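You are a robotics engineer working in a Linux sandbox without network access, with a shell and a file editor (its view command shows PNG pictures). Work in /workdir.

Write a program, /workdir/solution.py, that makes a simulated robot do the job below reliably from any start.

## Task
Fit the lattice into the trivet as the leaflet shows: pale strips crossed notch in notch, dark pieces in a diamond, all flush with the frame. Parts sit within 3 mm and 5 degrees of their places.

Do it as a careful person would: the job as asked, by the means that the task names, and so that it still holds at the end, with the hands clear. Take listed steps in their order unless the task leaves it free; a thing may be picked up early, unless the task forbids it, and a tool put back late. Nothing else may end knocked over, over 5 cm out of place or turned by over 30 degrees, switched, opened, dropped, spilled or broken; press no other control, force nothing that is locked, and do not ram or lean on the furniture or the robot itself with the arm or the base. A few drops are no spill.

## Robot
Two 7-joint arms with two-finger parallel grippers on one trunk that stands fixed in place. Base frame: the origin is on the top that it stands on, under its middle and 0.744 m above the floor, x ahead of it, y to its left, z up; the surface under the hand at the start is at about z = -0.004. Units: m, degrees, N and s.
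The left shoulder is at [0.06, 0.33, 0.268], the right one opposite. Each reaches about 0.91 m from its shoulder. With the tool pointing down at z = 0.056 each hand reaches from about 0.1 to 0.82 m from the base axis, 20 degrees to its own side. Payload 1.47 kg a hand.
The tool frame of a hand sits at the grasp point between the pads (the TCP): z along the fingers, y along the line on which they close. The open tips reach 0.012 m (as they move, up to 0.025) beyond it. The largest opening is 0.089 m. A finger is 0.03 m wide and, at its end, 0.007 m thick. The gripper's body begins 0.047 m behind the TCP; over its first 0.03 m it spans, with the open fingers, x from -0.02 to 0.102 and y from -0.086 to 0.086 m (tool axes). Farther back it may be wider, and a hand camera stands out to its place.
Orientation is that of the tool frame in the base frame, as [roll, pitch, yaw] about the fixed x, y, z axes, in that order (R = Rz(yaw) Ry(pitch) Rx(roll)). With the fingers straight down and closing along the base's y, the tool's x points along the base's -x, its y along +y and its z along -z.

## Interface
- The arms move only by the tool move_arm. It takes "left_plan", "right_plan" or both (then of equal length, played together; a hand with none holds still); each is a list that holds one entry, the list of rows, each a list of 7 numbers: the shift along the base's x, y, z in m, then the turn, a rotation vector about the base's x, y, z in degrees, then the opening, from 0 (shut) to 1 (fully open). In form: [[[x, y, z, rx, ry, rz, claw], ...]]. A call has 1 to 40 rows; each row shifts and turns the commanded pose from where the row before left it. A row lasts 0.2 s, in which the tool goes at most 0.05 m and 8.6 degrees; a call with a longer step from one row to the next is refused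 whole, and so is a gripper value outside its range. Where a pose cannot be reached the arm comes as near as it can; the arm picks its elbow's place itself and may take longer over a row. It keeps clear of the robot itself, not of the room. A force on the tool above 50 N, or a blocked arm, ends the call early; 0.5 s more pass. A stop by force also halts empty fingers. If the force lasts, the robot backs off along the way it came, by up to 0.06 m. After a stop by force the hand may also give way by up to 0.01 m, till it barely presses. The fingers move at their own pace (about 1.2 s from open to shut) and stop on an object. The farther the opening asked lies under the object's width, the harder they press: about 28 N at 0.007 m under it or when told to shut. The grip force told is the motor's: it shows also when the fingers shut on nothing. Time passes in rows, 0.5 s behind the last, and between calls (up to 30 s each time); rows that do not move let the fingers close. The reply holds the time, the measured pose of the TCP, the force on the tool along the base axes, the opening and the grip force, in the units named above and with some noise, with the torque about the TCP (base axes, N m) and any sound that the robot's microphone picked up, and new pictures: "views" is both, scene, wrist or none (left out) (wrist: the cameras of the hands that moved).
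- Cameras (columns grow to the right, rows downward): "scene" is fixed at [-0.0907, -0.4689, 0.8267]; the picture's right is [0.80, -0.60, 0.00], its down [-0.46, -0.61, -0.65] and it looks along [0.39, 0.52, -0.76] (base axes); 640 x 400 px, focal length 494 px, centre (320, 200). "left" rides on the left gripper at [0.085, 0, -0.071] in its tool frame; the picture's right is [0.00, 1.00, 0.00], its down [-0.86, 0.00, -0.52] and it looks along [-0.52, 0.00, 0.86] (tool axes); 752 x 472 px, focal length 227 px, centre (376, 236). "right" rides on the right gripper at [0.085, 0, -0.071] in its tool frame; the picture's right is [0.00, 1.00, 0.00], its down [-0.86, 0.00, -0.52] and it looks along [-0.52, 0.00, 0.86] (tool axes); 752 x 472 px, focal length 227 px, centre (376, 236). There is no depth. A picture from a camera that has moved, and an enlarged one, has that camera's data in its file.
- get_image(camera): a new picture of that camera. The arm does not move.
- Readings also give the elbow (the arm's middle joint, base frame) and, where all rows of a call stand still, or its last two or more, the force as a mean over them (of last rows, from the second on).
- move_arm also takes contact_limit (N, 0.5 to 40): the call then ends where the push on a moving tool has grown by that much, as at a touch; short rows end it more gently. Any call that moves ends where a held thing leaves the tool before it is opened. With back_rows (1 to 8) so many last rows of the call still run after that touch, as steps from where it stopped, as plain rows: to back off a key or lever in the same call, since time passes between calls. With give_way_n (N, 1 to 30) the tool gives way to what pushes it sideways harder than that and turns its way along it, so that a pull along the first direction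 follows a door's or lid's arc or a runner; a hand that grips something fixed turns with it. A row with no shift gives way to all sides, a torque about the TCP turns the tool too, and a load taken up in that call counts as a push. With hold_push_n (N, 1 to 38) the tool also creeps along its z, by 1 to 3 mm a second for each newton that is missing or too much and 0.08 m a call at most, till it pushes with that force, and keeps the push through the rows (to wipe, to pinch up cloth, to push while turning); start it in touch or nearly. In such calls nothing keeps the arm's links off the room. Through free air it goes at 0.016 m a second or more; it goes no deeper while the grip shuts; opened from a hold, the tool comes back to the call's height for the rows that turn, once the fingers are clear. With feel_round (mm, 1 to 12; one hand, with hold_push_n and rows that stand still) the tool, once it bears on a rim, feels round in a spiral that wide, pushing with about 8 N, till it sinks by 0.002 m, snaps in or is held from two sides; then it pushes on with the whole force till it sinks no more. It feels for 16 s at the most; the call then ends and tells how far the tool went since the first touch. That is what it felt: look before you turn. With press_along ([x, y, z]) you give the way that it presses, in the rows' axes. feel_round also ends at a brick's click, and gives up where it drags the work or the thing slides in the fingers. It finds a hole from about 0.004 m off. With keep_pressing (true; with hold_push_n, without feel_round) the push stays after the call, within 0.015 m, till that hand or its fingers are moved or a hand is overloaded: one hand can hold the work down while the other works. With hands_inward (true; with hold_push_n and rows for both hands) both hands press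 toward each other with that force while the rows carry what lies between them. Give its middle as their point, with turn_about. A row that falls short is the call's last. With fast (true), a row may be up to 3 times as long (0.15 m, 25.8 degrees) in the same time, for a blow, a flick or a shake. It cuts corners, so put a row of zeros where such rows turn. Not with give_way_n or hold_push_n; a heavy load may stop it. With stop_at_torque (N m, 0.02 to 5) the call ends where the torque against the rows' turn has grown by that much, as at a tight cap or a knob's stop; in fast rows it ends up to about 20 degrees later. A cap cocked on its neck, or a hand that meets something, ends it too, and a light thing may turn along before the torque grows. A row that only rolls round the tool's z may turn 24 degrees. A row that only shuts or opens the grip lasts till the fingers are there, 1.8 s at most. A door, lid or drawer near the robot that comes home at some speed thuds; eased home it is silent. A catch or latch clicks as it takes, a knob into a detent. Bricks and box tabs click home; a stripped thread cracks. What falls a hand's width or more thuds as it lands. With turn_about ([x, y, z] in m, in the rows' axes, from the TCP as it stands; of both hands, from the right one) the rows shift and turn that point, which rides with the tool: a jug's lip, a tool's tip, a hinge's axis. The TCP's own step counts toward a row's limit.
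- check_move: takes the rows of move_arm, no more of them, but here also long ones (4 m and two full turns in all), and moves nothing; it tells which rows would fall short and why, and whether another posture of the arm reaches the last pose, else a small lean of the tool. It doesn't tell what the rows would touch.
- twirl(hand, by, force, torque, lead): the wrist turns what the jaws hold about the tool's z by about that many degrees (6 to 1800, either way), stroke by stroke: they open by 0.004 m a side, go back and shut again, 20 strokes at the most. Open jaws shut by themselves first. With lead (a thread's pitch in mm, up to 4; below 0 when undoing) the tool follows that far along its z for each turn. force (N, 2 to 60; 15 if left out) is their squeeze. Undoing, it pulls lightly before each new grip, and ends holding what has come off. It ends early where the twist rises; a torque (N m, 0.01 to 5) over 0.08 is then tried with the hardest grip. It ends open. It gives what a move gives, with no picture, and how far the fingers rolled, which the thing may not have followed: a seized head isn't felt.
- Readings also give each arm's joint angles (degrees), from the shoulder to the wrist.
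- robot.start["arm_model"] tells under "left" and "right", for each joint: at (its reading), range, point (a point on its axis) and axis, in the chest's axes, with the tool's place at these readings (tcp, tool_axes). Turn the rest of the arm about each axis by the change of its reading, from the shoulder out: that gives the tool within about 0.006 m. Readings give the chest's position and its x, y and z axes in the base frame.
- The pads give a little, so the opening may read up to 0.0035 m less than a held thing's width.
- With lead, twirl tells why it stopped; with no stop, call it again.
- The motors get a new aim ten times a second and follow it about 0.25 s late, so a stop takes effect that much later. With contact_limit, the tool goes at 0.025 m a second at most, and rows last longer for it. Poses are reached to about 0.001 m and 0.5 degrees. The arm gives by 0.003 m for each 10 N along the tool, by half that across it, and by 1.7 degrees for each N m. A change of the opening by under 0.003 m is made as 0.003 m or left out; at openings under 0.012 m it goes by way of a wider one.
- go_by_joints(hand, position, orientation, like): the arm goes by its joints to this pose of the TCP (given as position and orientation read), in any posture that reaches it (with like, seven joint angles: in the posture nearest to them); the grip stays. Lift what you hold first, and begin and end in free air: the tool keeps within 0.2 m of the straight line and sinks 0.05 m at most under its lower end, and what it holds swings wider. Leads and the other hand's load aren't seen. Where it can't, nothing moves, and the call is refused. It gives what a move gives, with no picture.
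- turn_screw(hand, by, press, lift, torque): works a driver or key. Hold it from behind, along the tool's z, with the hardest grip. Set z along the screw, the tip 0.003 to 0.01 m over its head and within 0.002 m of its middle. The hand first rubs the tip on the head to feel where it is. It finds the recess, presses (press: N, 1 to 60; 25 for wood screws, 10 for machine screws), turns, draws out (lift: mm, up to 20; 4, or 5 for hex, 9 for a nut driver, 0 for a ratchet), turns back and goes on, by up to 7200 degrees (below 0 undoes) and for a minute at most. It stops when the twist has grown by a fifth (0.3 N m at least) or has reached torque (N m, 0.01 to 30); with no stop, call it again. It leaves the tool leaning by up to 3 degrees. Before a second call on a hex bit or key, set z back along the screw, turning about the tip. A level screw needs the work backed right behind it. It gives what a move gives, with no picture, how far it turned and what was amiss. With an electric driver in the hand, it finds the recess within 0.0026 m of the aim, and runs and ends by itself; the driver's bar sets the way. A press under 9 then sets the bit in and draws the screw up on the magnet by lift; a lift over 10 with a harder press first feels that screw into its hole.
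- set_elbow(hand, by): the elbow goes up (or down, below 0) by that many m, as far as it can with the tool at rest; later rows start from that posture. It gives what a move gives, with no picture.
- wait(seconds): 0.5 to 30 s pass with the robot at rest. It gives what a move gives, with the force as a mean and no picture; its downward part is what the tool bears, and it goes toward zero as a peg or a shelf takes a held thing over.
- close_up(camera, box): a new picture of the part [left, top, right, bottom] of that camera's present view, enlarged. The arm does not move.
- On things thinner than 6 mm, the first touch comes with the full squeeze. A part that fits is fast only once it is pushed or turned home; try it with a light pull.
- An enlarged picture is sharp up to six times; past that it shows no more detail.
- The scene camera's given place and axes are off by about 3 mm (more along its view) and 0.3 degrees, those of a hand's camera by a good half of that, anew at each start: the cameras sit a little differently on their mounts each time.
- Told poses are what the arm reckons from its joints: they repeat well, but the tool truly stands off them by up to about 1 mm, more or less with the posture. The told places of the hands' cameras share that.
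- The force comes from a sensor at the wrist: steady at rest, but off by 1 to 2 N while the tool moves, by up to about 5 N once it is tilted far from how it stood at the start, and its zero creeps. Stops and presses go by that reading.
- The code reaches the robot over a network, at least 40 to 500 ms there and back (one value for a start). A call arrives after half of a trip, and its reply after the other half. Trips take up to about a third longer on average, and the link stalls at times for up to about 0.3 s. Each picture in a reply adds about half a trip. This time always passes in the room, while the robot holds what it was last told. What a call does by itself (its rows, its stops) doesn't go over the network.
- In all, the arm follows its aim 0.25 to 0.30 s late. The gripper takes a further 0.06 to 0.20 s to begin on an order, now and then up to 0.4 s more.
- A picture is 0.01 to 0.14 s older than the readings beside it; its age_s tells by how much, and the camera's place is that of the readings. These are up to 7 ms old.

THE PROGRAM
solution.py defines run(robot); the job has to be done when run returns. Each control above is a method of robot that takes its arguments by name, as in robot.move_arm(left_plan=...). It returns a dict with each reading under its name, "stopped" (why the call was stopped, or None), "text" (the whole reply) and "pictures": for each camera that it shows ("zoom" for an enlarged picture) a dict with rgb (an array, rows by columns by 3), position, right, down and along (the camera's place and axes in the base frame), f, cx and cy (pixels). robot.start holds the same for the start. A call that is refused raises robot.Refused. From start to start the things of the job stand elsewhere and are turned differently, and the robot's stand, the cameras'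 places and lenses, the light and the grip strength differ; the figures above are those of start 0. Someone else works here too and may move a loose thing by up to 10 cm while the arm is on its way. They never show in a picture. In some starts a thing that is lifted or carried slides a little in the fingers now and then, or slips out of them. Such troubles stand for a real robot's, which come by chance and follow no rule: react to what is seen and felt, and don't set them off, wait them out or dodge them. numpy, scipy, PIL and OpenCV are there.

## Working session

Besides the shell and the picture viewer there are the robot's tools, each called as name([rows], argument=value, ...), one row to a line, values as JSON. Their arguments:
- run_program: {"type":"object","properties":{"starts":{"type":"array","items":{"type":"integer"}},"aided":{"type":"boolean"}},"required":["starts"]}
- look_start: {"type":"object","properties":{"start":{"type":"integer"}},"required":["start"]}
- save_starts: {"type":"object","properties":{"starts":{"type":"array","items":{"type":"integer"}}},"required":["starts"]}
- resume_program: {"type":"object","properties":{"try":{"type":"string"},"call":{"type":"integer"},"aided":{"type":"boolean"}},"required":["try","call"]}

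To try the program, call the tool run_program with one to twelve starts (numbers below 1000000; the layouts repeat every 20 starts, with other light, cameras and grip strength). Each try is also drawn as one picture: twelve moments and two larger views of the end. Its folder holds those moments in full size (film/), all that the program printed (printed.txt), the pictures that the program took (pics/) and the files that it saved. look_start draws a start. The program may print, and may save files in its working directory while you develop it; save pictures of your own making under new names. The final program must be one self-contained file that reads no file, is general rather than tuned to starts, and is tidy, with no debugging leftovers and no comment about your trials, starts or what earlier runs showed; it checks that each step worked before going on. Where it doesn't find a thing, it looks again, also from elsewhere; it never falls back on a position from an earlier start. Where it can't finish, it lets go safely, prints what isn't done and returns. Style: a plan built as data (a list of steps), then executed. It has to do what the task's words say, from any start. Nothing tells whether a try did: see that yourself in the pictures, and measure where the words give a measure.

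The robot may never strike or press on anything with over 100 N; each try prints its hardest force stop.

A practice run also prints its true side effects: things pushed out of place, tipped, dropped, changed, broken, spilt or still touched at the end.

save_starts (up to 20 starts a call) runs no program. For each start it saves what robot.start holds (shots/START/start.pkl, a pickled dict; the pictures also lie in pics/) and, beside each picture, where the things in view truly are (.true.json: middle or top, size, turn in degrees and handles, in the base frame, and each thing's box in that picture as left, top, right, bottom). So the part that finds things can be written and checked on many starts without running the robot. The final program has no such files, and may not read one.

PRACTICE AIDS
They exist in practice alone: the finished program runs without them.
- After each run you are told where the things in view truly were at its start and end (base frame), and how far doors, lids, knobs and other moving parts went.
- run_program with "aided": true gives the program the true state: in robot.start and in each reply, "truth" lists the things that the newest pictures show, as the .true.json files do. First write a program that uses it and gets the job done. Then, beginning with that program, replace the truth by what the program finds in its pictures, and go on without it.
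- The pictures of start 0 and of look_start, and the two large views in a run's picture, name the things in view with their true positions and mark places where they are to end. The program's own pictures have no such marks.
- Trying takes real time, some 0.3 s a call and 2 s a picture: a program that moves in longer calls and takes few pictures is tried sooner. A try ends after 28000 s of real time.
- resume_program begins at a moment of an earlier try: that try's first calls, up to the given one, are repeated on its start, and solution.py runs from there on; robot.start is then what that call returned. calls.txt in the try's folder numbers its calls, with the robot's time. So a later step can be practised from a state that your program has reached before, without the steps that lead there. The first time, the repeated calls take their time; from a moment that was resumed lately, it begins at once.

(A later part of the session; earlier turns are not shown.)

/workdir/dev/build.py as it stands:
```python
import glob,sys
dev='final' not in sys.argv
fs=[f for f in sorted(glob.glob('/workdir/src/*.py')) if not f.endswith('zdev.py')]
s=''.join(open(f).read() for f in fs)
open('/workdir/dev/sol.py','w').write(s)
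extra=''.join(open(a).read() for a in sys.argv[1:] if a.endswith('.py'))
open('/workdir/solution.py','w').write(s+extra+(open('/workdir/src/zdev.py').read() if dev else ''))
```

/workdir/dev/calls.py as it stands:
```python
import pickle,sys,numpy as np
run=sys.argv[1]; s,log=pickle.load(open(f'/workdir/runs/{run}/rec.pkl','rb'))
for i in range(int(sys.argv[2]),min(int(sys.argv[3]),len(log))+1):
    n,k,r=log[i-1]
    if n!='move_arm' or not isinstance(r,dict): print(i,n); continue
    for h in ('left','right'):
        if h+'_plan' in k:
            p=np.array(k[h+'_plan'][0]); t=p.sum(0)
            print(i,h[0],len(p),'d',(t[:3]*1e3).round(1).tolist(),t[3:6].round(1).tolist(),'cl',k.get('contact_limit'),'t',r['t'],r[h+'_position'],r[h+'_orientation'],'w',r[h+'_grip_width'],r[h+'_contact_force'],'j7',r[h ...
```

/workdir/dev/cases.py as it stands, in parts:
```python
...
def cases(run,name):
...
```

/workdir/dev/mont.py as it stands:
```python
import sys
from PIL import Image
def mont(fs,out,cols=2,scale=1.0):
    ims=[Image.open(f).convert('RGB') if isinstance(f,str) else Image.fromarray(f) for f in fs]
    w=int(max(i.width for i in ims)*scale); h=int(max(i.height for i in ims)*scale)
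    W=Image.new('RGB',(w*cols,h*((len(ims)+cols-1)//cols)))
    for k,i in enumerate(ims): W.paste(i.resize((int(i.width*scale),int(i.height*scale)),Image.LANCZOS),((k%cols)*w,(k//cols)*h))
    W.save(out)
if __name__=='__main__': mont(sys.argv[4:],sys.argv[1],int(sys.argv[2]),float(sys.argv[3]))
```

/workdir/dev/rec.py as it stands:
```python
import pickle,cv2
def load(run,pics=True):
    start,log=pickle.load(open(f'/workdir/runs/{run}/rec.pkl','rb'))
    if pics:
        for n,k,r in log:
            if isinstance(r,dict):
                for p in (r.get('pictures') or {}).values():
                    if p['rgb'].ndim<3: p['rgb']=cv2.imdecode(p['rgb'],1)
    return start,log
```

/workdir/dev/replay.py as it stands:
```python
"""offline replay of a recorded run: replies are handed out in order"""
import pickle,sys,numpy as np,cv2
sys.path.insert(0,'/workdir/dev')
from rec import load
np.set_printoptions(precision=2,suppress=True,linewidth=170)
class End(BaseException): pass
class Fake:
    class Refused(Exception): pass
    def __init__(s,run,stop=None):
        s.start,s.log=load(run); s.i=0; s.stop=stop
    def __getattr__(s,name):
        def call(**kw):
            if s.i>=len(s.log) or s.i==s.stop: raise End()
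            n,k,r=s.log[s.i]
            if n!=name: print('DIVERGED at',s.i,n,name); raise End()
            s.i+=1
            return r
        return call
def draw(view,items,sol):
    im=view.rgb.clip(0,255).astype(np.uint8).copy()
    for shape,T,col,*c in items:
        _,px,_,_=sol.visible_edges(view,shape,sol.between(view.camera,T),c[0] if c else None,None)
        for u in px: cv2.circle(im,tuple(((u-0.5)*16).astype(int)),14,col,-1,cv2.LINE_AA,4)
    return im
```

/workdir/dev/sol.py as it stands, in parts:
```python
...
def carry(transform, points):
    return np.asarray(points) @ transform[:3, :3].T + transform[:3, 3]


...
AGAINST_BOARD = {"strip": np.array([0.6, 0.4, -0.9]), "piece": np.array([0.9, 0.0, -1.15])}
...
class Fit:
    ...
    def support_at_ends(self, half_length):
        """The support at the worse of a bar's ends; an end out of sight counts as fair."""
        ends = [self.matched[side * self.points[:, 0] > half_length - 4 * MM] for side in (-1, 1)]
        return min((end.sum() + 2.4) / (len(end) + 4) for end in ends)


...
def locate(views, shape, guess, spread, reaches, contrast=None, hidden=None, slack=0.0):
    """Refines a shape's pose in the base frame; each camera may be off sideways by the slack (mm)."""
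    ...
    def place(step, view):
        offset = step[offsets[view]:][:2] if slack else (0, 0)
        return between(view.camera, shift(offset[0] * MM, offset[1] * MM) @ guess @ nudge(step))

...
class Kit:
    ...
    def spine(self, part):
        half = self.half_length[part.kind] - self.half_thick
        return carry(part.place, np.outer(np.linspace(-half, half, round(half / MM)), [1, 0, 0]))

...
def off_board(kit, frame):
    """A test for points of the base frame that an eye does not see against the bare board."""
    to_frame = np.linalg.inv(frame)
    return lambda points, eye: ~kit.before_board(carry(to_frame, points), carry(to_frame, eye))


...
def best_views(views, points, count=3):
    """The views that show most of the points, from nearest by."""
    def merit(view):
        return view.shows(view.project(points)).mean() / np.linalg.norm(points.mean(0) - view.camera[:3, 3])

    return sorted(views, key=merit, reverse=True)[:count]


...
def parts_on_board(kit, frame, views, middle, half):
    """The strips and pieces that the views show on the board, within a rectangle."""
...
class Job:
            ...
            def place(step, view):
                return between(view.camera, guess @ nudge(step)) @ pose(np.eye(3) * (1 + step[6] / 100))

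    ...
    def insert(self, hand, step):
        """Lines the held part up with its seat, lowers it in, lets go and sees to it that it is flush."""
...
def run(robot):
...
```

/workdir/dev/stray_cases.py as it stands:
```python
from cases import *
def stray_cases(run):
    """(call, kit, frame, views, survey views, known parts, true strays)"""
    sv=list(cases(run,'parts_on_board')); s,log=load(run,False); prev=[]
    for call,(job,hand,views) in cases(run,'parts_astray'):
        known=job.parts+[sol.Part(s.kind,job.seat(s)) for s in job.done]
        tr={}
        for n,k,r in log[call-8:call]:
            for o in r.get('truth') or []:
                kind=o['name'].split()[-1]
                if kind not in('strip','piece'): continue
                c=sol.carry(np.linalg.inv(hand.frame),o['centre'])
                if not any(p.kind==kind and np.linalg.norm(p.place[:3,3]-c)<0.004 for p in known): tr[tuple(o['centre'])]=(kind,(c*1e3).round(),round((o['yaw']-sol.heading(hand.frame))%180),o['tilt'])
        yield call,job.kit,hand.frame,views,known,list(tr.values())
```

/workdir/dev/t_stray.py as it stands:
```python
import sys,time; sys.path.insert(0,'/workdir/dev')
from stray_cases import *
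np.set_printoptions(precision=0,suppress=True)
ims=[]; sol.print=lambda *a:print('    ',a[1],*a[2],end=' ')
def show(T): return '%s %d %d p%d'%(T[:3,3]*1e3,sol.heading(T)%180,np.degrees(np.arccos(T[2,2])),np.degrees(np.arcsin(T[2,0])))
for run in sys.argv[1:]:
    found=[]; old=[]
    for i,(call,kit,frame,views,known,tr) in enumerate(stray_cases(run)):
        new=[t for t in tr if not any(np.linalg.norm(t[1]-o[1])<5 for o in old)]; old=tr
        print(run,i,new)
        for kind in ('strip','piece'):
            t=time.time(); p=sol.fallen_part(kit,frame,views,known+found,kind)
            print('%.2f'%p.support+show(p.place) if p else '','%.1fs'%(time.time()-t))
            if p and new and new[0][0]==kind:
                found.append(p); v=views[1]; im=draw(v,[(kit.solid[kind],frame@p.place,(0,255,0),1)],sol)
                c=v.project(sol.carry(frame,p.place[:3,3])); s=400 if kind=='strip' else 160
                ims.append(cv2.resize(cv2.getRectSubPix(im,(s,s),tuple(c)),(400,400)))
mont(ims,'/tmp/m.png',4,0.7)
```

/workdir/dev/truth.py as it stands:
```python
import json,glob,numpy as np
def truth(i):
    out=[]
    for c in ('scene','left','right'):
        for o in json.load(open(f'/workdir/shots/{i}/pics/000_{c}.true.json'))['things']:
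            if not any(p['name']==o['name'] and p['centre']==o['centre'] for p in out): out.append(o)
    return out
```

```bash
cd /workdir && python3 dev/build.py && time python3 dev/t_stray.py 024_start27 024_start39 024_start22
```

```text
024_start27 0 []
     strip 0.0 0.05 0.0 0.09  1.1s
     piece 0.05 -0.07 0.0 0.1  1.0s
024_start27 1 [('strip', array([-7., 70.,  6.]), 94, 9)]
     strip 1.35 0.04 0.03 0.05 1.42[-7. 69.  6.] 93 9 p9 1.8s
     piece 0.04 -0.06 0.09 -0.0  1.1s
024_start27 2 [('strip', array([ 31., 284.,  -4.]), 5, 0)]
     strip 0.09 0.0 0.0 0.0  1.1s
     piece -0.24 0.08 -0.0 0.0  1.1s
024_start27 3 [('strip', array([-23.,  71.,   6.]), 88, 171)]
     strip 1.41 0.22 0.2 0.03 1.47[-23.  70.   7.] 87 170 p9 1.8s
     piece -0.52 -0.06 0.0 -0.0  1.0s
024_start39 0 []
     strip -0.04 0.11 0.14 0.04  1.1s
     piece 0.0 0.0 -0.0 0.09  1.1s
024_start39 1 [('strip', array([-40., -11.,   4.]), 153, 90)]
     strip 1.77 0.04 0.05 -0.0 1.81[-41. -11.   4.] 153 105 p0 1.9s
     piece -0.47 0.01 0.0 0.0  1.1s
024_start39 2 []
     strip 0.03 0.01 0.01 0.01  1.2s
     piece 0.0 0.02 0.01 0.0  1.1s
024_start39 3 [('piece', array([-27.,  18.,  10.]), 176, 0)]
     strip 0.02 0.1 0.03 0.0  1.2s
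     piece 0.39 0.0 0.0 0.0 1.11[-28.  17.  10.] 176 179 p0 1.9s
024_start39 4 [('piece', array([-12., -67.,  -3.]), 38, 74)]
     strip 0.03 0.14 0.03 0.0  1.1s
     piece 2.13 0.0 -0.22 0.0 2.19[-12. -66.  -1.] 37 67 p25 1.8s
024_start39 5 [('piece', array([19., 10., -9.]), 94, 0)]
     strip 0.0 0.09 0.04 0.0  1.1s
     piece 0.92 0.04 0.03 -0.23 1.28[18. 10. -8.] 94 179 p0 1.8s
024_start22 0 []
     strip 0.15 0.02 0.01 0.02  1.1s
     piece -0.0 -0.13 0.0 0.0  1.1s
024_start22 1 [('piece', array([ -0., -45.,   3.]), 59, 90)]
     strip 0.08 0.09 0.0 0.0  1.1s
     piece 1.1 0.22 0.07 0.0 2.21[ -0. -45.   3.] 58 99 p1 1.8s
024_start22 2 []
     strip 0.09 0.23 0.18 0.04  1.0s
     piece 0.18 0.01 0.0 0.0  1.0s
024_start22 3 [('piece', array([-15.,  14.,  -4.]), 171, 93)]
     strip 0.05 0.04 -0.1 0.0  1.0s
     piece 1.59 1.54 0.02 0.0 2.00[-15.  14.  -3.] 170 84 p-24 1.6s
024_start22 4 [('piece', array([-7., -2.,  7.]), 120, 71)]
     strip 0.09 0.07 0.0 -0.07  1.0s
     piece 1.09 0.06 0.07 0.04 1.12[-7. -3.  8.] 120 118 p-7 1.6s
024_start22 5 [('piece', array([-29., -18.,  -4.]), 97, 87), ('piece', array([27., -2.,  3.]), 16, 90)]
     strip -0.13 0.08 0.08 0.0  1.0s
     piece 2.01 2.08 0.09 0.04 2.10[27. -1.  3.] 16 86 p0 1.6s
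real	0m45.326s
user	0m59.583s
sys	0m1.700s
```

```bash
cd /workdir && grep -l "passed its limit" runs/*/out.txt; for r in 017_start24 018_start32 023_start22; do ls runs/$r; cat runs/$r/printed.txt | head -20; grep -n "passed its limit" runs/$r/calls.txt | cut -c1-400; done; python3 dev/calls.py 023_start22 280 287
```

```text
runs/017_start24/out.txt
runs/018_start1/out.txt
runs/019_start1/out.txt
runs/020_start1/out.txt
runs/023_start22/out.txt
calls.txt
cases.pkl
film.png
out.txt
printed.txt
solution.py
calls.txt
cases.pkl
film.png
out.txt
printed.txt
solution.py
calls.txt
cases.pkl
film
film.png
out.txt
pics
printed.txt
rec.pkl
solution.py
280 r 8 d [-0.1, 0.1, -14.6] [-0.0, 0.0, -0.0] cl 5 t 515.1 [0.4233, -0.0242, 0.0552] [-180.0, -0.2, 47.3] w 0.0057 [-0.2, 0.1, -0.2] j7 -15.4  
281 r 1 d [0.0, 0.0, 0.0] [0.0, 0.0, 0.0] cl None t 517.0 [0.4234, -0.0242, 0.0553] [179.9, -0.2, 47.3] w 0.012 [-0.1, 0.3, -0.2] j7 -15.4  
282 r 2 d [0.0, 0.0, 18.5] [0.0, 0.0, 0.0] cl None t 518.3 [0.4231, -0.0243, 0.0746] [179.9, -0.3, 47.3] w 0.012 [-0.1, 0.2, -0.3] j7 -14.0  
283 r 1 d [0.6, 0.3, -0.1] [-0.1, 0.1, -0.0] cl None t 519.9 [0.424, -0.0241, 0.0741] [179.9, -0.2, 47.3] w 0.0 [0.0, 0.4, -0.2] j7 -14.1  
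284 r 17 d [-0.0, 0.1, -32.0] [-0.0, 0.0, -0.0] cl 8 t 523.6 [0.4242, -0.0236, 0.054] [179.9, -0.2, 47.3] w 0.0 [0.3, 0.6, 1.3] j7 -15.3 stopped in row 14 (right hand): the force on the tool changed by as mu 
285 r 1 d [-0.0, 0.0, 20.1] [0.0, 0.0, 0.0] cl None t 524.7 [0.4239, -0.0239, 0.0541] [179.9, -0.2, 47.3] w 0.0 [-0.2, 0.3, -0.2] j7 -15.3 stopped in row 1 (right hand): the force on the tool passed its limit  
286 r 7 d [-0.1, -0.1, 40.0] [0.0, 0.0, 0.0] cl None t 527.1 [0.4247, -0.0241, 0.0949] [179.9, -0.2, 47.3] w 0.0 [-0.2, 0.3, -0.1] j7 -12.7  
287 r 8 d [2.7, -61.3, 145.3] [-0.2, 0.2, 44.9] cl None t 529.6 [0.4265, -0.0858, 0.2402] [179.8, -0.2, 91.9] w 0.0141 [-0.2, 0.3, -0.4] j7 -56.0  
```

```bash
cd /workdir && cat > /tmp/sv.py <<'E'
import sys; sys.path.insert(0,'/workdir/dev')
from cases import *
import glob,os,pickle
from multiprocessing import Pool
cv2.setNumThreads(1)
def f(run):
    out=[]
    for k,(call,(kit,frame,views,mid,half)) in enumerate(cases(run,'parts_on_board')):
        if k>(1 if not run.startswith('024') else 3): break
        ps=sol.parts_on_board(kit,frame,views,mid,half)
        for p in ps:
            near=sol.best_views(views,sol.carry(frame,kit.spine(p)))
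            spread = [3, 3, 0.2, 0.1, 0.5, 4] if p.upright else [3, 1, 3, 1, 4, 2]
            found, fit = sol.locate(near, kit.solid[p.kind], frame @ p.place, spread, (2,), sol.AGAINST_BOARD[p.kind], sol.off_board(kit, frame), 0.7)
            out.append((run,k,p.kind,p.upright,(p.place[:3,3]*1e3).round(),round(p.support,2),round(fit.support,2),round(fit.support_at_ends(kit.half_length[p.kind]),2),len(fit.matched)))
    return out
runs=[os.path.basename(d) for pat in sys.argv[1:] for d in sorted(glob.glob('/workdir/runs/'+pat))]
R=sum(Pool(2).map(f,runs),[])
print(len(R))
for r in sorted(R,key=lambda r:r[6])[:30]: print(r)
print()
for r in sorted(R,key=lambda r:r[7])[:15]: print(r)
E
time OMP_NUM_THREADS=1 python3 /tmp/sv.py 022 023 024
```

```text
0

real	0m0.360s
user	0m0.299s
sys	0m0.042s
```

```bash
cd /workdir && cat dev/x_spike.py; cat runs/019_start1/out.txt | head -40; cat runs/020_start1/out.txt | head -40; head -5 runs/020_start1/calls.txt | cut -c1-300; grep -n -B3 -A3 "passed its" runs/018_start1/out.txt | cut -c1-200
```

```text
def run(robot):
    h = Hand.__new__(Hand); h.robot = robot; h.side = 'left'; h.sign = 1
    h.readings = robot.start; h.aim = h.measured; h.opening = 0.0; h.loaded = False
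    from PIL import Image
    sc = robot.get_image(camera='scene')['pictures']['scene']
    def look(name):
        p = carry(h.measured, (0, 0, 0.03)); l = camera_axes(sc).T @ (p - sc['position']); u = l[:2] / l[2] * sc['f'] + [sc['cx'], sc['cy']]
        Image.fromarray(robot.close_up(camera='scene', box=[float(v) for v in (u[0] - 56, u[1] - 35, u[0] + 56, u[1] + 35)])['pictures']['zoom']['rgb']).save(name)
    h.glide(shift(z=-0.018) @ h.aim, pace=0.002)
    for k in range(6):
        h.glide(shift(z=-0.0011) @ h.aim)
        print(k, round(h.measured[2, 3] * 1e3, 1), h.reading('contact_force'), h.reading('wrist_torque'), h.readings['stopped'], h.width)
        h.play([[0] * 6] * 3); print('    mean', h.reading('mean force'))
    look('z0.png'); Image.fromarray(robot.close_up(camera='left', box=[276, 200, 476, 325])['pictures']['zoom']['rgb']).save('z1.png')
[1] STOPPED stopped in row 12 (left hand): the force on the tool passed its limit at 50 N (the readings are from after the stop); the commanded pose is now the measured one
[1] 0 56.7 row 12 (left hand): the force on the tool passed its limit at 50 N (the readings are from after the
[4] 1 56.5 row 13 (left hand): the force on the tool changed by as much as was asked; the commanded pose now l
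[7] 2 56.5 row 13 (left hand): the force on the tool changed by as much as was asked; the commanded pose now l
[10] 3 56.6 row 12 (left hand): the force on the tool changed by as much as was asked; the commanded pose now l
[13] 4 56.8 row 13 (left hand): the force on the tool changed by as much as was asked; the commanded pose now l
[16] 5 56.8 row 13 (left hand): the force on the tool changed by as much as was asked; the commanded pose now l
[19] 6 56.7 row 12 (left hand): the force on the tool changed by as much as was asked; the commanded pose now l
[22] 7 56.9 row 12 (left hand): the force on the tool changed by as much as was asked; the commanded pose now l
[25] 8 56.7 row 13 (left hand): the force on the tool changed by as much as was asked; the commanded pose now l
[28] 9 56.5 row 13 (left hand): the force on the tool changed by as much as was asked; the commanded pose now l
[31] 10 56.5 row 13 (left hand): the force on the tool changed by as much as was asked; the commanded pose now l
[34] 11 56.6 row 13 (left hand): the force on the tool changed by as much as was asked; the commanded pose now l
[37] 12 56.6 row 13 (left hand): the force on the tool changed by as much as was asked; the commanded pose now l
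[40] 13 56.5 row 13 (left hand): the force on the tool changed by as much as was asked; the commanded pose now l
[43] 14 56.8 row 14 (left hand): the force on the tool changed by as much as was asked; the commanded pose now l
[46] 15 56.5 row 12 (left hand): the force on the tool changed by as much as was asked; the commanded pose now l
[49] 16 56.5 row 13 (left hand): the force on the tool changed by as much as was asked; the commanded pose now l
[52] 17 56.6 row 13 (left hand): the force on the tool changed by as much as was asked; the commanded pose now l
[55] 18 56.6 row 13 (left hand): the force on the tool changed by as much as was asked; the commanded pose now l
[58] 19 56.4 row 12 (left hand): the force on the tool changed by as much as was asked; the commanded pose now l
[61] 20 56.4 row 14 (left hand): the force on the tool changed by as much as was asked; the commanded pose now l
[64] 21 56.7 row 14 (left hand): the force on the tool changed by as much as was asked; the commanded pose now l
[67] 22 56.8 row 13 (left hand): the force on the tool changed by as much as was asked; the commanded pose now l
[70] 23 56.6 row 12 (left hand): the force on the tool changed by as much as was asked; the commanded pose now l
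[73] 24 56.6 row 13 (left hand): the force on the tool changed by as much as was asked; the commanded pose now l
[76] 25 56.5 row 13 (left hand): the force on the tool changed by as much as was asked; the commanded pose now l
[79] 26 56.4 row 13 (left hand): the force on the tool changed by as much as was asked; the commanded pose now l
[82] 27 56.7 row 13 (left hand): the force on the tool changed by as much as was asked; the commanded pose now l
[85] 28 56.7 row 12 (left hand): the force on the tool changed by as much as was asked; the commanded pose now l
[88] 29 56.6 row 13 (left hand): the force on the tool changed by as much as was asked; the commanded pose now l
[91] 30 56.6 row 12 (left hand): the force on the tool changed by as much as was asked; the commanded pose now l
[94] 31 56.7 row 13 (left hand): the force on the tool changed by as much as was asked; the commanded pose now l
[97] 32 56.5 row 13 (left hand): the force on the tool changed by as much as was asked; the commanded pose now l
[100] 33 56.6 row 13 (left hand): the force on the tool changed by as much as was asked; the commanded pose now l
[103] 34 56.6 row 13 (left hand): the force on the tool changed by as much as was asked; the commanded pose now l
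[106] 35 56.5 row 13 (left hand): the force on the tool changed by as much as was asked; the commanded pose now l
[109] 36 56.6 row 13 (left hand): the force on the tool changed by as much as was asked; the commanded pose now l
[112] 37 56.5 row 13 (left hand): the force on the tool changed by as much as was asked; the commanded pose now l
[115] 38 56.6 row 14 (left hand): the force on the tool changed by as much as was asked; the commanded pose now l
[3] 0 57.9 [ 0.6 -0.2  0.5] [0.03 0.09 0.  ] None 0.0
[4]     mean [ 0.42 -0.13  0.56]
[5] 1 56.7 [ 0.3 -0.3  0.6] [0.04 0.05 0.01] None 0.0
[6]     mean [ 0.41 -0.32  0.62]
[7] STOPPED stopped in row 1 (left hand): the force on the tool passed its limit at 50 N (the readings are from after the stop); the commanded pose is now the measured one
[7] 2 56.6 [0.9 0.6 2.1] [0.03 0.12 0.01] stopped in row 1 (left hand): the force on the tool passed its limit at 50 N (the readings are from after the stop); the commanded pose is now the measured one 0.0
[8]     mean [0.92 0.51 2.  ]
[9] 3 56.6 [0.7 0.8 3.1] [0.01 0.12 0.  ] None 0.0
[10]     mean [0.65 0.68 3.  ]
[11] 4 56.6 [0.  1.4 5. ] [ 0.02  0.12 -0.01] None 0.0
[12]     mean [-0.01  1.59  5.01]
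[13] 5 56.6 [-0.7  1.8  7.1] [ 0.04  0.15 -0.02] None 0.0
[14]     mean [-1.09  2.06  7.31]
1 3.5 s move_arm
2 5.9 s move_arm
3 6.1 s close_up
4 7.5 s move_arm
5 7.7 s close_up
13-[65] level -0.1
14-[67] frame [ 0.12 -0.85 -0.03 -0.04 -0.03  0.04] 0.94
15-[71] lowered True [-0.1  0.4  3.1] -0.1
16:[81] STOPPED stopped in row 12 (left hand): the force on the tool passed its limit at 50 N (the readings are from after the stop); the commanded pose is now the measured one
17-[82] pressed [-0.1 -0.   0.4]
18-[82] ===== lower strip 2
19-[85] sight [ 0.1  0.4  0.1  0.   0.2 -0.1] 0.96 cost 0.1
```

```bash
cd /workdir && time OMP_NUM_THREADS=1 python3 /tmp/sv.py '022*' '023*' '024*'
```

```text
305
('024_start27', 2, 'strip', np.True_, array([ 32., 285., -13.]), np.float64(0.77), np.float64(0.5), np.float64(0.58), 529)
('024_start39', 2, 'strip', np.False_, array([-148.,  373.,  -20.]), np.float64(0.68), np.float64(0.68), np.float64(0.6), 262)
('024_start27', 2, 'strip', np.True_, array([  0., 301., -13.]), np.float64(0.87), np.float64(0.87), np.float64(0.72), 498)
('024_start39', 2, 'strip', np.True_, array([-27., 309., -13.]), np.float64(0.88), np.float64(0.88), np.float64(0.92), 454)
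('023_start27', 0, 'piece', np.True_, array([ -43., -225.,  -13.]), np.float64(1.0), np.float64(0.89), np.float64(0.96), 138)
('023_start29', 1, 'strip', np.True_, array([ -4., 272., -14.]), np.float64(0.97), np.float64(0.89), np.float64(0.95), 522)
('024_start27', 2, 'strip', np.True_, array([  0., 268., -13.]), np.float64(0.91), np.float64(0.91), np.float64(0.93), 522)
('023_start35', 1, 'strip', np.True_, array([ -2., 231., -13.]), np.float64(0.99), np.float64(0.92), np.float64(0.95), 525)
('023_start22', 1, 'strip', np.True_, array([-79., 127., -13.]), np.float64(0.75), np.float64(0.93), np.float64(0.6), 455)
('023_start28', 1, 'strip', np.True_, array([  1., 334., -13.]), np.float64(0.93), np.float64(0.93), np.float64(0.97), 543)
('023_start29', 1, 'strip', np.True_, array([ -2., 205., -14.]), np.float64(0.98), np.float64(0.93), np.float64(0.87), 488)
('024_start22', 1, 'strip', np.True_, array([-79., 127., -13.]), np.float64(0.75), np.float64(0.93), np.float64(0.6), 456)
('022_start28', 1, 'strip', np.True_, array([  1., 333., -13.]), np.float64(0.94), np.float64(0.94), np.float64(0.97), 543)
('023_start29', 1, 'strip', np.True_, array([ -2., 172., -14.]), np.float64(0.98), np.float64(0.94), np.float64(0.84), 552)
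('023_start29', 1, 'strip', np.True_, array([ -4., 339., -14.]), np.float64(0.96), np.float64(0.94), np.float64(0.96), 567)
('023_start34', 1, 'strip', np.True_, array([  2., 277., -14.]), np.float64(0.97), np.float64(0.94), np.float64(0.93), 537)
('023_start37', 0, 'piece', np.True_, array([ -43., -220.,  -13.]), np.float64(0.95), np.float64(0.94), np.float64(0.94), 159)
('023_start38', 1, 'strip', np.True_, array([ -1., 267., -13.]), np.float64(0.96), np.float64(0.94), np.float64(0.95), 522)
('023_start39', 1, 'strip', np.True_, array([ -1., 197., -13.]), np.float64(0.94), np.float64(0.94), np.float64(0.97), 567)
('024_start27', 1, 'strip', np.True_, array([  0., 268., -13.]), np.float64(0.94), np.float64(0.94), np.float64(0.97), 522)
('024_start39', 1, 'strip', np.True_, array([ -1., 198., -13.]), np.float64(0.95), np.float64(0.94), np.float64(0.97), 567)
('023_start27', 1, 'strip', np.True_, array([  0., 268., -13.]), np.float64(0.95), np.float64(0.95), np.float64(0.97), 522)
('023_start27', 1, 'strip', np.True_, array([  0., 334., -13.]), np.float64(0.95), np.float64(0.95), np.float64(0.95), 543)
('023_start31', 0, 'piece', np.True_, array([  51., -218.,  -13.]), np.float64(0.95), np.float64(0.95), np.float64(0.97), 163)
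('023_start33', 1, 'strip', np.True_, array([  1., 276., -14.]), np.float64(0.96), np.float64(0.95), np.float64(0.97), 534)
('023_start35', 0, 'piece', np.True_, array([ -44., -220.,  -13.]), np.float64(0.95), np.float64(0.95), np.float64(0.96), 153)
('024_start34', 3, 'piece', np.True_, array([ -45., -316.,  -14.]), np.float64(0.96), np.float64(0.95), np.float64(0.94), 204)
('022_start26', 0, 'piece', np.True_, array([ -45., -302.,  -13.]), np.float64(0.96), np.float64(0.96), np.float64(0.96), 182)
('023_start27', 1, 'strip', np.True_, array([  0., 202., -13.]), np.float64(0.96), np.float64(0.96), np.float64(0.97), 496)
('023_start29', 0, 'piece', np.True_, array([  53., -187.,  -14.]), np.float64(0.97), np.float64(0.96), np.float64(0.98), 210)

('024_start27', 2, 'strip', np.True_, array([ 32., 285., -13.]), np.float64(0.77), np.float64(0.5), np.float64(0.58), 529)
('022_start28', 1, 'strip', np.True_, array([ 76., 141., -13.]), np.float64(0.75), np.float64(0.99), np.float64(0.6), 455)
('023_start22', 1, 'strip', np.True_, array([-79., 127., -13.]), np.float64(0.75), np.float64(0.93), np.float64(0.6), 455)
('023_start28', 1, 'strip', np.True_, array([ 76., 141., -13.]), np.float64(0.75), np.float64(0.99), np.float64(0.6), 457)
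('023_start30', 0, 'piece', np.True_, array([ 141., -242.,  -13.]), np.float64(0.75), np.float64(1.0), np.float64(0.6), 122)
('023_start30', 0, 'piece', np.True_, array([ 136., -329.,  -13.]), np.float64(0.75), np.float64(1.0), np.float64(0.6), 133)
('023_start35', 0, 'piece', np.True_, array([ 133., -217.,  -13.]), np.float64(0.95), np.float64(1.0), np.float64(0.6), 120)
('023_start39', 0, 'piece', np.True_, array([ 135., -170.,  -13.]), np.float64(0.75), np.float64(1.0), np.float64(0.6), 139)
('024_start22', 1, 'strip', np.True_, array([-79., 127., -13.]), np.float64(0.75), np.float64(0.93), np.float64(0.6), 456)
('024_start39', 0, 'piece', np.True_, array([ 135., -170.,  -13.]), np.float64(0.75), np.float64(1.0), np.float64(0.6), 136)
('024_start39', 2, 'strip', np.False_, array([-148.,  373.,  -20.]), np.float64(0.68), np.float64(0.68), np.float64(0.6), 262)
('023_start37', 0, 'piece', np.True_, array([ 138., -316.,  -13.]), np.float64(0.95), np.float64(0.99), np.float64(0.68), 142)
('024_start22', 0, 'piece', np.True_, array([ 129., -325.,  -13.]), np.float64(0.95), np.float64(0.99), np.float64(0.68), 143)
('024_start27', 2, 'strip', np.True_, array([  0., 301., -13.]), np.float64(0.87), np.float64(0.87), np.float64(0.72), 498)
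('023_start28', 0, 'piece', np.True_, array([ 134., -326.,  -13.]), np.float64(0.88), np.float64(1.0), np.float64(0.73), 146)
real	1m34.935s
user	3m1.665s
sys	0m1.420s
```

```bash
cd /workdir && grep -h "sight" runs/02[234]*/out.txt runs/017*/out.txt | awk '{print $(NF-2)}' | sort -n | uniq -c | head -30; grep "sight" runs/02[234]*/out.txt runs/017*/out.txt | awk '$(NF-2)<0.85' | head -30; grep -h survey runs/017_start{24,32,36}/out.txt | head -12
```

```text
      5 is
      1 0.04
      1 0.5
     13 0.75
      1 0.8
      1 0.81
      1 0.83
      1 0.85
      1 0.86
      1 0.88
      1 0.91
      2 0.92
      2 0.93
      1 0.94
      2 0.95
      6 0.96
      2 0.97
      3 0.98
      6 0.99
    254 1.0
runs/022_start26/out.txt:[303] sight [-0.  -0.2 -0.   0.  -0.   0.1] 0.75 cost 0.4
runs/022_start28/out.txt:[99] sight [ 0.   0.2  0.   0.  -0.  -0. ] 0.75 cost 3.2
runs/022_start28/out.txt:[117] sight [ 0.2 -0.2  0.   0.  -0.  -0. ] 0.75 cost 3.2
runs/022_start28/out.txt:[135] sight [ 0.2  0.   0.   0.  -0.  -0. ] 0.75 cost 3.2
runs/022_start28/out.txt:[153] sight [-0.  -0.2  0.   0.  -0.  -0.1] 0.75 cost 3.2
runs/022_start28/out.txt:[171] sight [ 0.4  0.1  0.   0.  -0.  -0. ] 0.75 cost 3.2
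runs/023_start22/out.txt:[99] sight [ 0.1 -0.5 -0.   0.  -0.   0.1] 0.75 cost 6.2
runs/023_start28/out.txt:[99] sight [ 0.  -0.3  0.   0.   0.   0. ] 0.75 cost 3.2
runs/023_start30/out.txt:[347] sight [ 0.1 -0.1 -0.   0.  -0.   0. ] 0.75 cost 14.6
runs/023_start35/out.txt:[355] sight [-0.  -0.  -0.  -0.   0.  -0.1] 0.75 cost 2.7
runs/023_start37/out.txt:[402] sight [-0.  -1.1  0.  -0.  -0.  -0.9] 0.04 cost 21.0
runs/024_start22/out.txt:[99] sight [ 0.1 -0.5 -0.   0.   0.   0.1] 0.75 cost 6.2
runs/024_start27/out.txt:[157] sight [-0.4  0.1 -0.  -0.   0.1 -0.1] 0.75 cost 7.2
runs/017_start21/out.txt:[159] sight [-0.1  0.7 -0.1  0.  -0.4  0.2] 0.81 cost 0.0
runs/017_start21/out.txt:[184] sight [-0.2  0.8 -0.1  0.  -0.4 -0.1] 0.8 cost 0.0
runs/017_start21/out.txt:[272] sight [ 1.  -0.6 -0.  -0.  -0.1 -0. ] 0.83 cost 1.0
runs/017_start24/out.txt:[353] sight [ 0.8  0.7  1.7 -0.1  0.5  0.3] 0.5 cost 20.2
runs/017_start36/out.txt:[286] sight [-0.7  0.  -0.  -0.  -0.   0.1] 0.75 cost 0.6
[26] survey p(-34,-391,-13|1|1.00) p(129,-217,-21|0|1.00) p(123,-333,-14|1|1.00) p(55,-382,-13|1|1.00) p(54,-232,-13|1|0.99) p(-85,-211,-19|0|1.00) p(33,-316,-13|1|0.96) p(95,-198,-21|0|0.96)
[52] survey s(0,242,-13|1|1.00) s(0,345,-13|-1|0.98) s(0,175,-13|1|0.98) s(0,276,-13|-1|0.97) s(0,311,-13|-1|0.95) s(0,209,-13|1|0.97)
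[150] survey s(0,311,-13|-1|0.98) s(0,345,-13|-1|0.98) s(0,276,-13|-1|0.96)
[169] survey s(0,345,-13|-1|0.98) s(0,311,-13|-1|0.98) s(0,276,-13|-1|0.96)
[366] survey p(129,-218,-21|0|1.00) p(-112,-288,-21|0|1.00) p(95,-198,-21|0|0.96)
[26] survey p(132,-285,-13|1|1.00) p(106,-353,-13|1|1.00) p(132,-166,-13|1|1.00) p(-31,-344,-21|0|0.99) p(-44,-185,-13|1|0.96) p(53,-185,-13|1|0.96) p(-69,-132,-13|1|0.96) p(37,-330,-13|1|0.96)
[52] survey s(0,270,-13|-1|0.99) s(0,237,-13|1|0.99) s(0,337,-13|-1|0.98) s(0,304,-13|-1|0.97) s(0,204,-13|1|0.97) s(0,171,-13|1|0.96)
[169] survey s(0,271,-13|-1|0.98) s(0,337,-13|-1|0.98) s(0,304,-13|-1|0.97)
[181] survey s(0,271,-13|-1|0.98) s(0,337,-13|-1|0.98) s(0,304,-13|-1|0.97)
[193] survey s(0,271,-13|-1|0.98) s(0,337,-13|-1|0.98) s(0,304,-13|-1|0.97)
[26] survey p(110,-244,-13|1|1.00) p(14,-383,-13|1|1.00) p(-6,-136,-13|1|1.00) p(-108,-196,-21|0|1.00) p(-4,-314,-13|1|1.00) p(148,-311,-13|1|1.00) p(131,-133,-13|1|0.98) p(94,-206,-13|1|0.95)
[52] survey s(0,237,-13|1|1.00) s(0,270,-13|-1|0.99) s(0,303,-13|-1|0.98) s(0,337,-13|-1|0.97) s(0,171,-13|1|0.97) s(0,204,-13|1|0.96)
```

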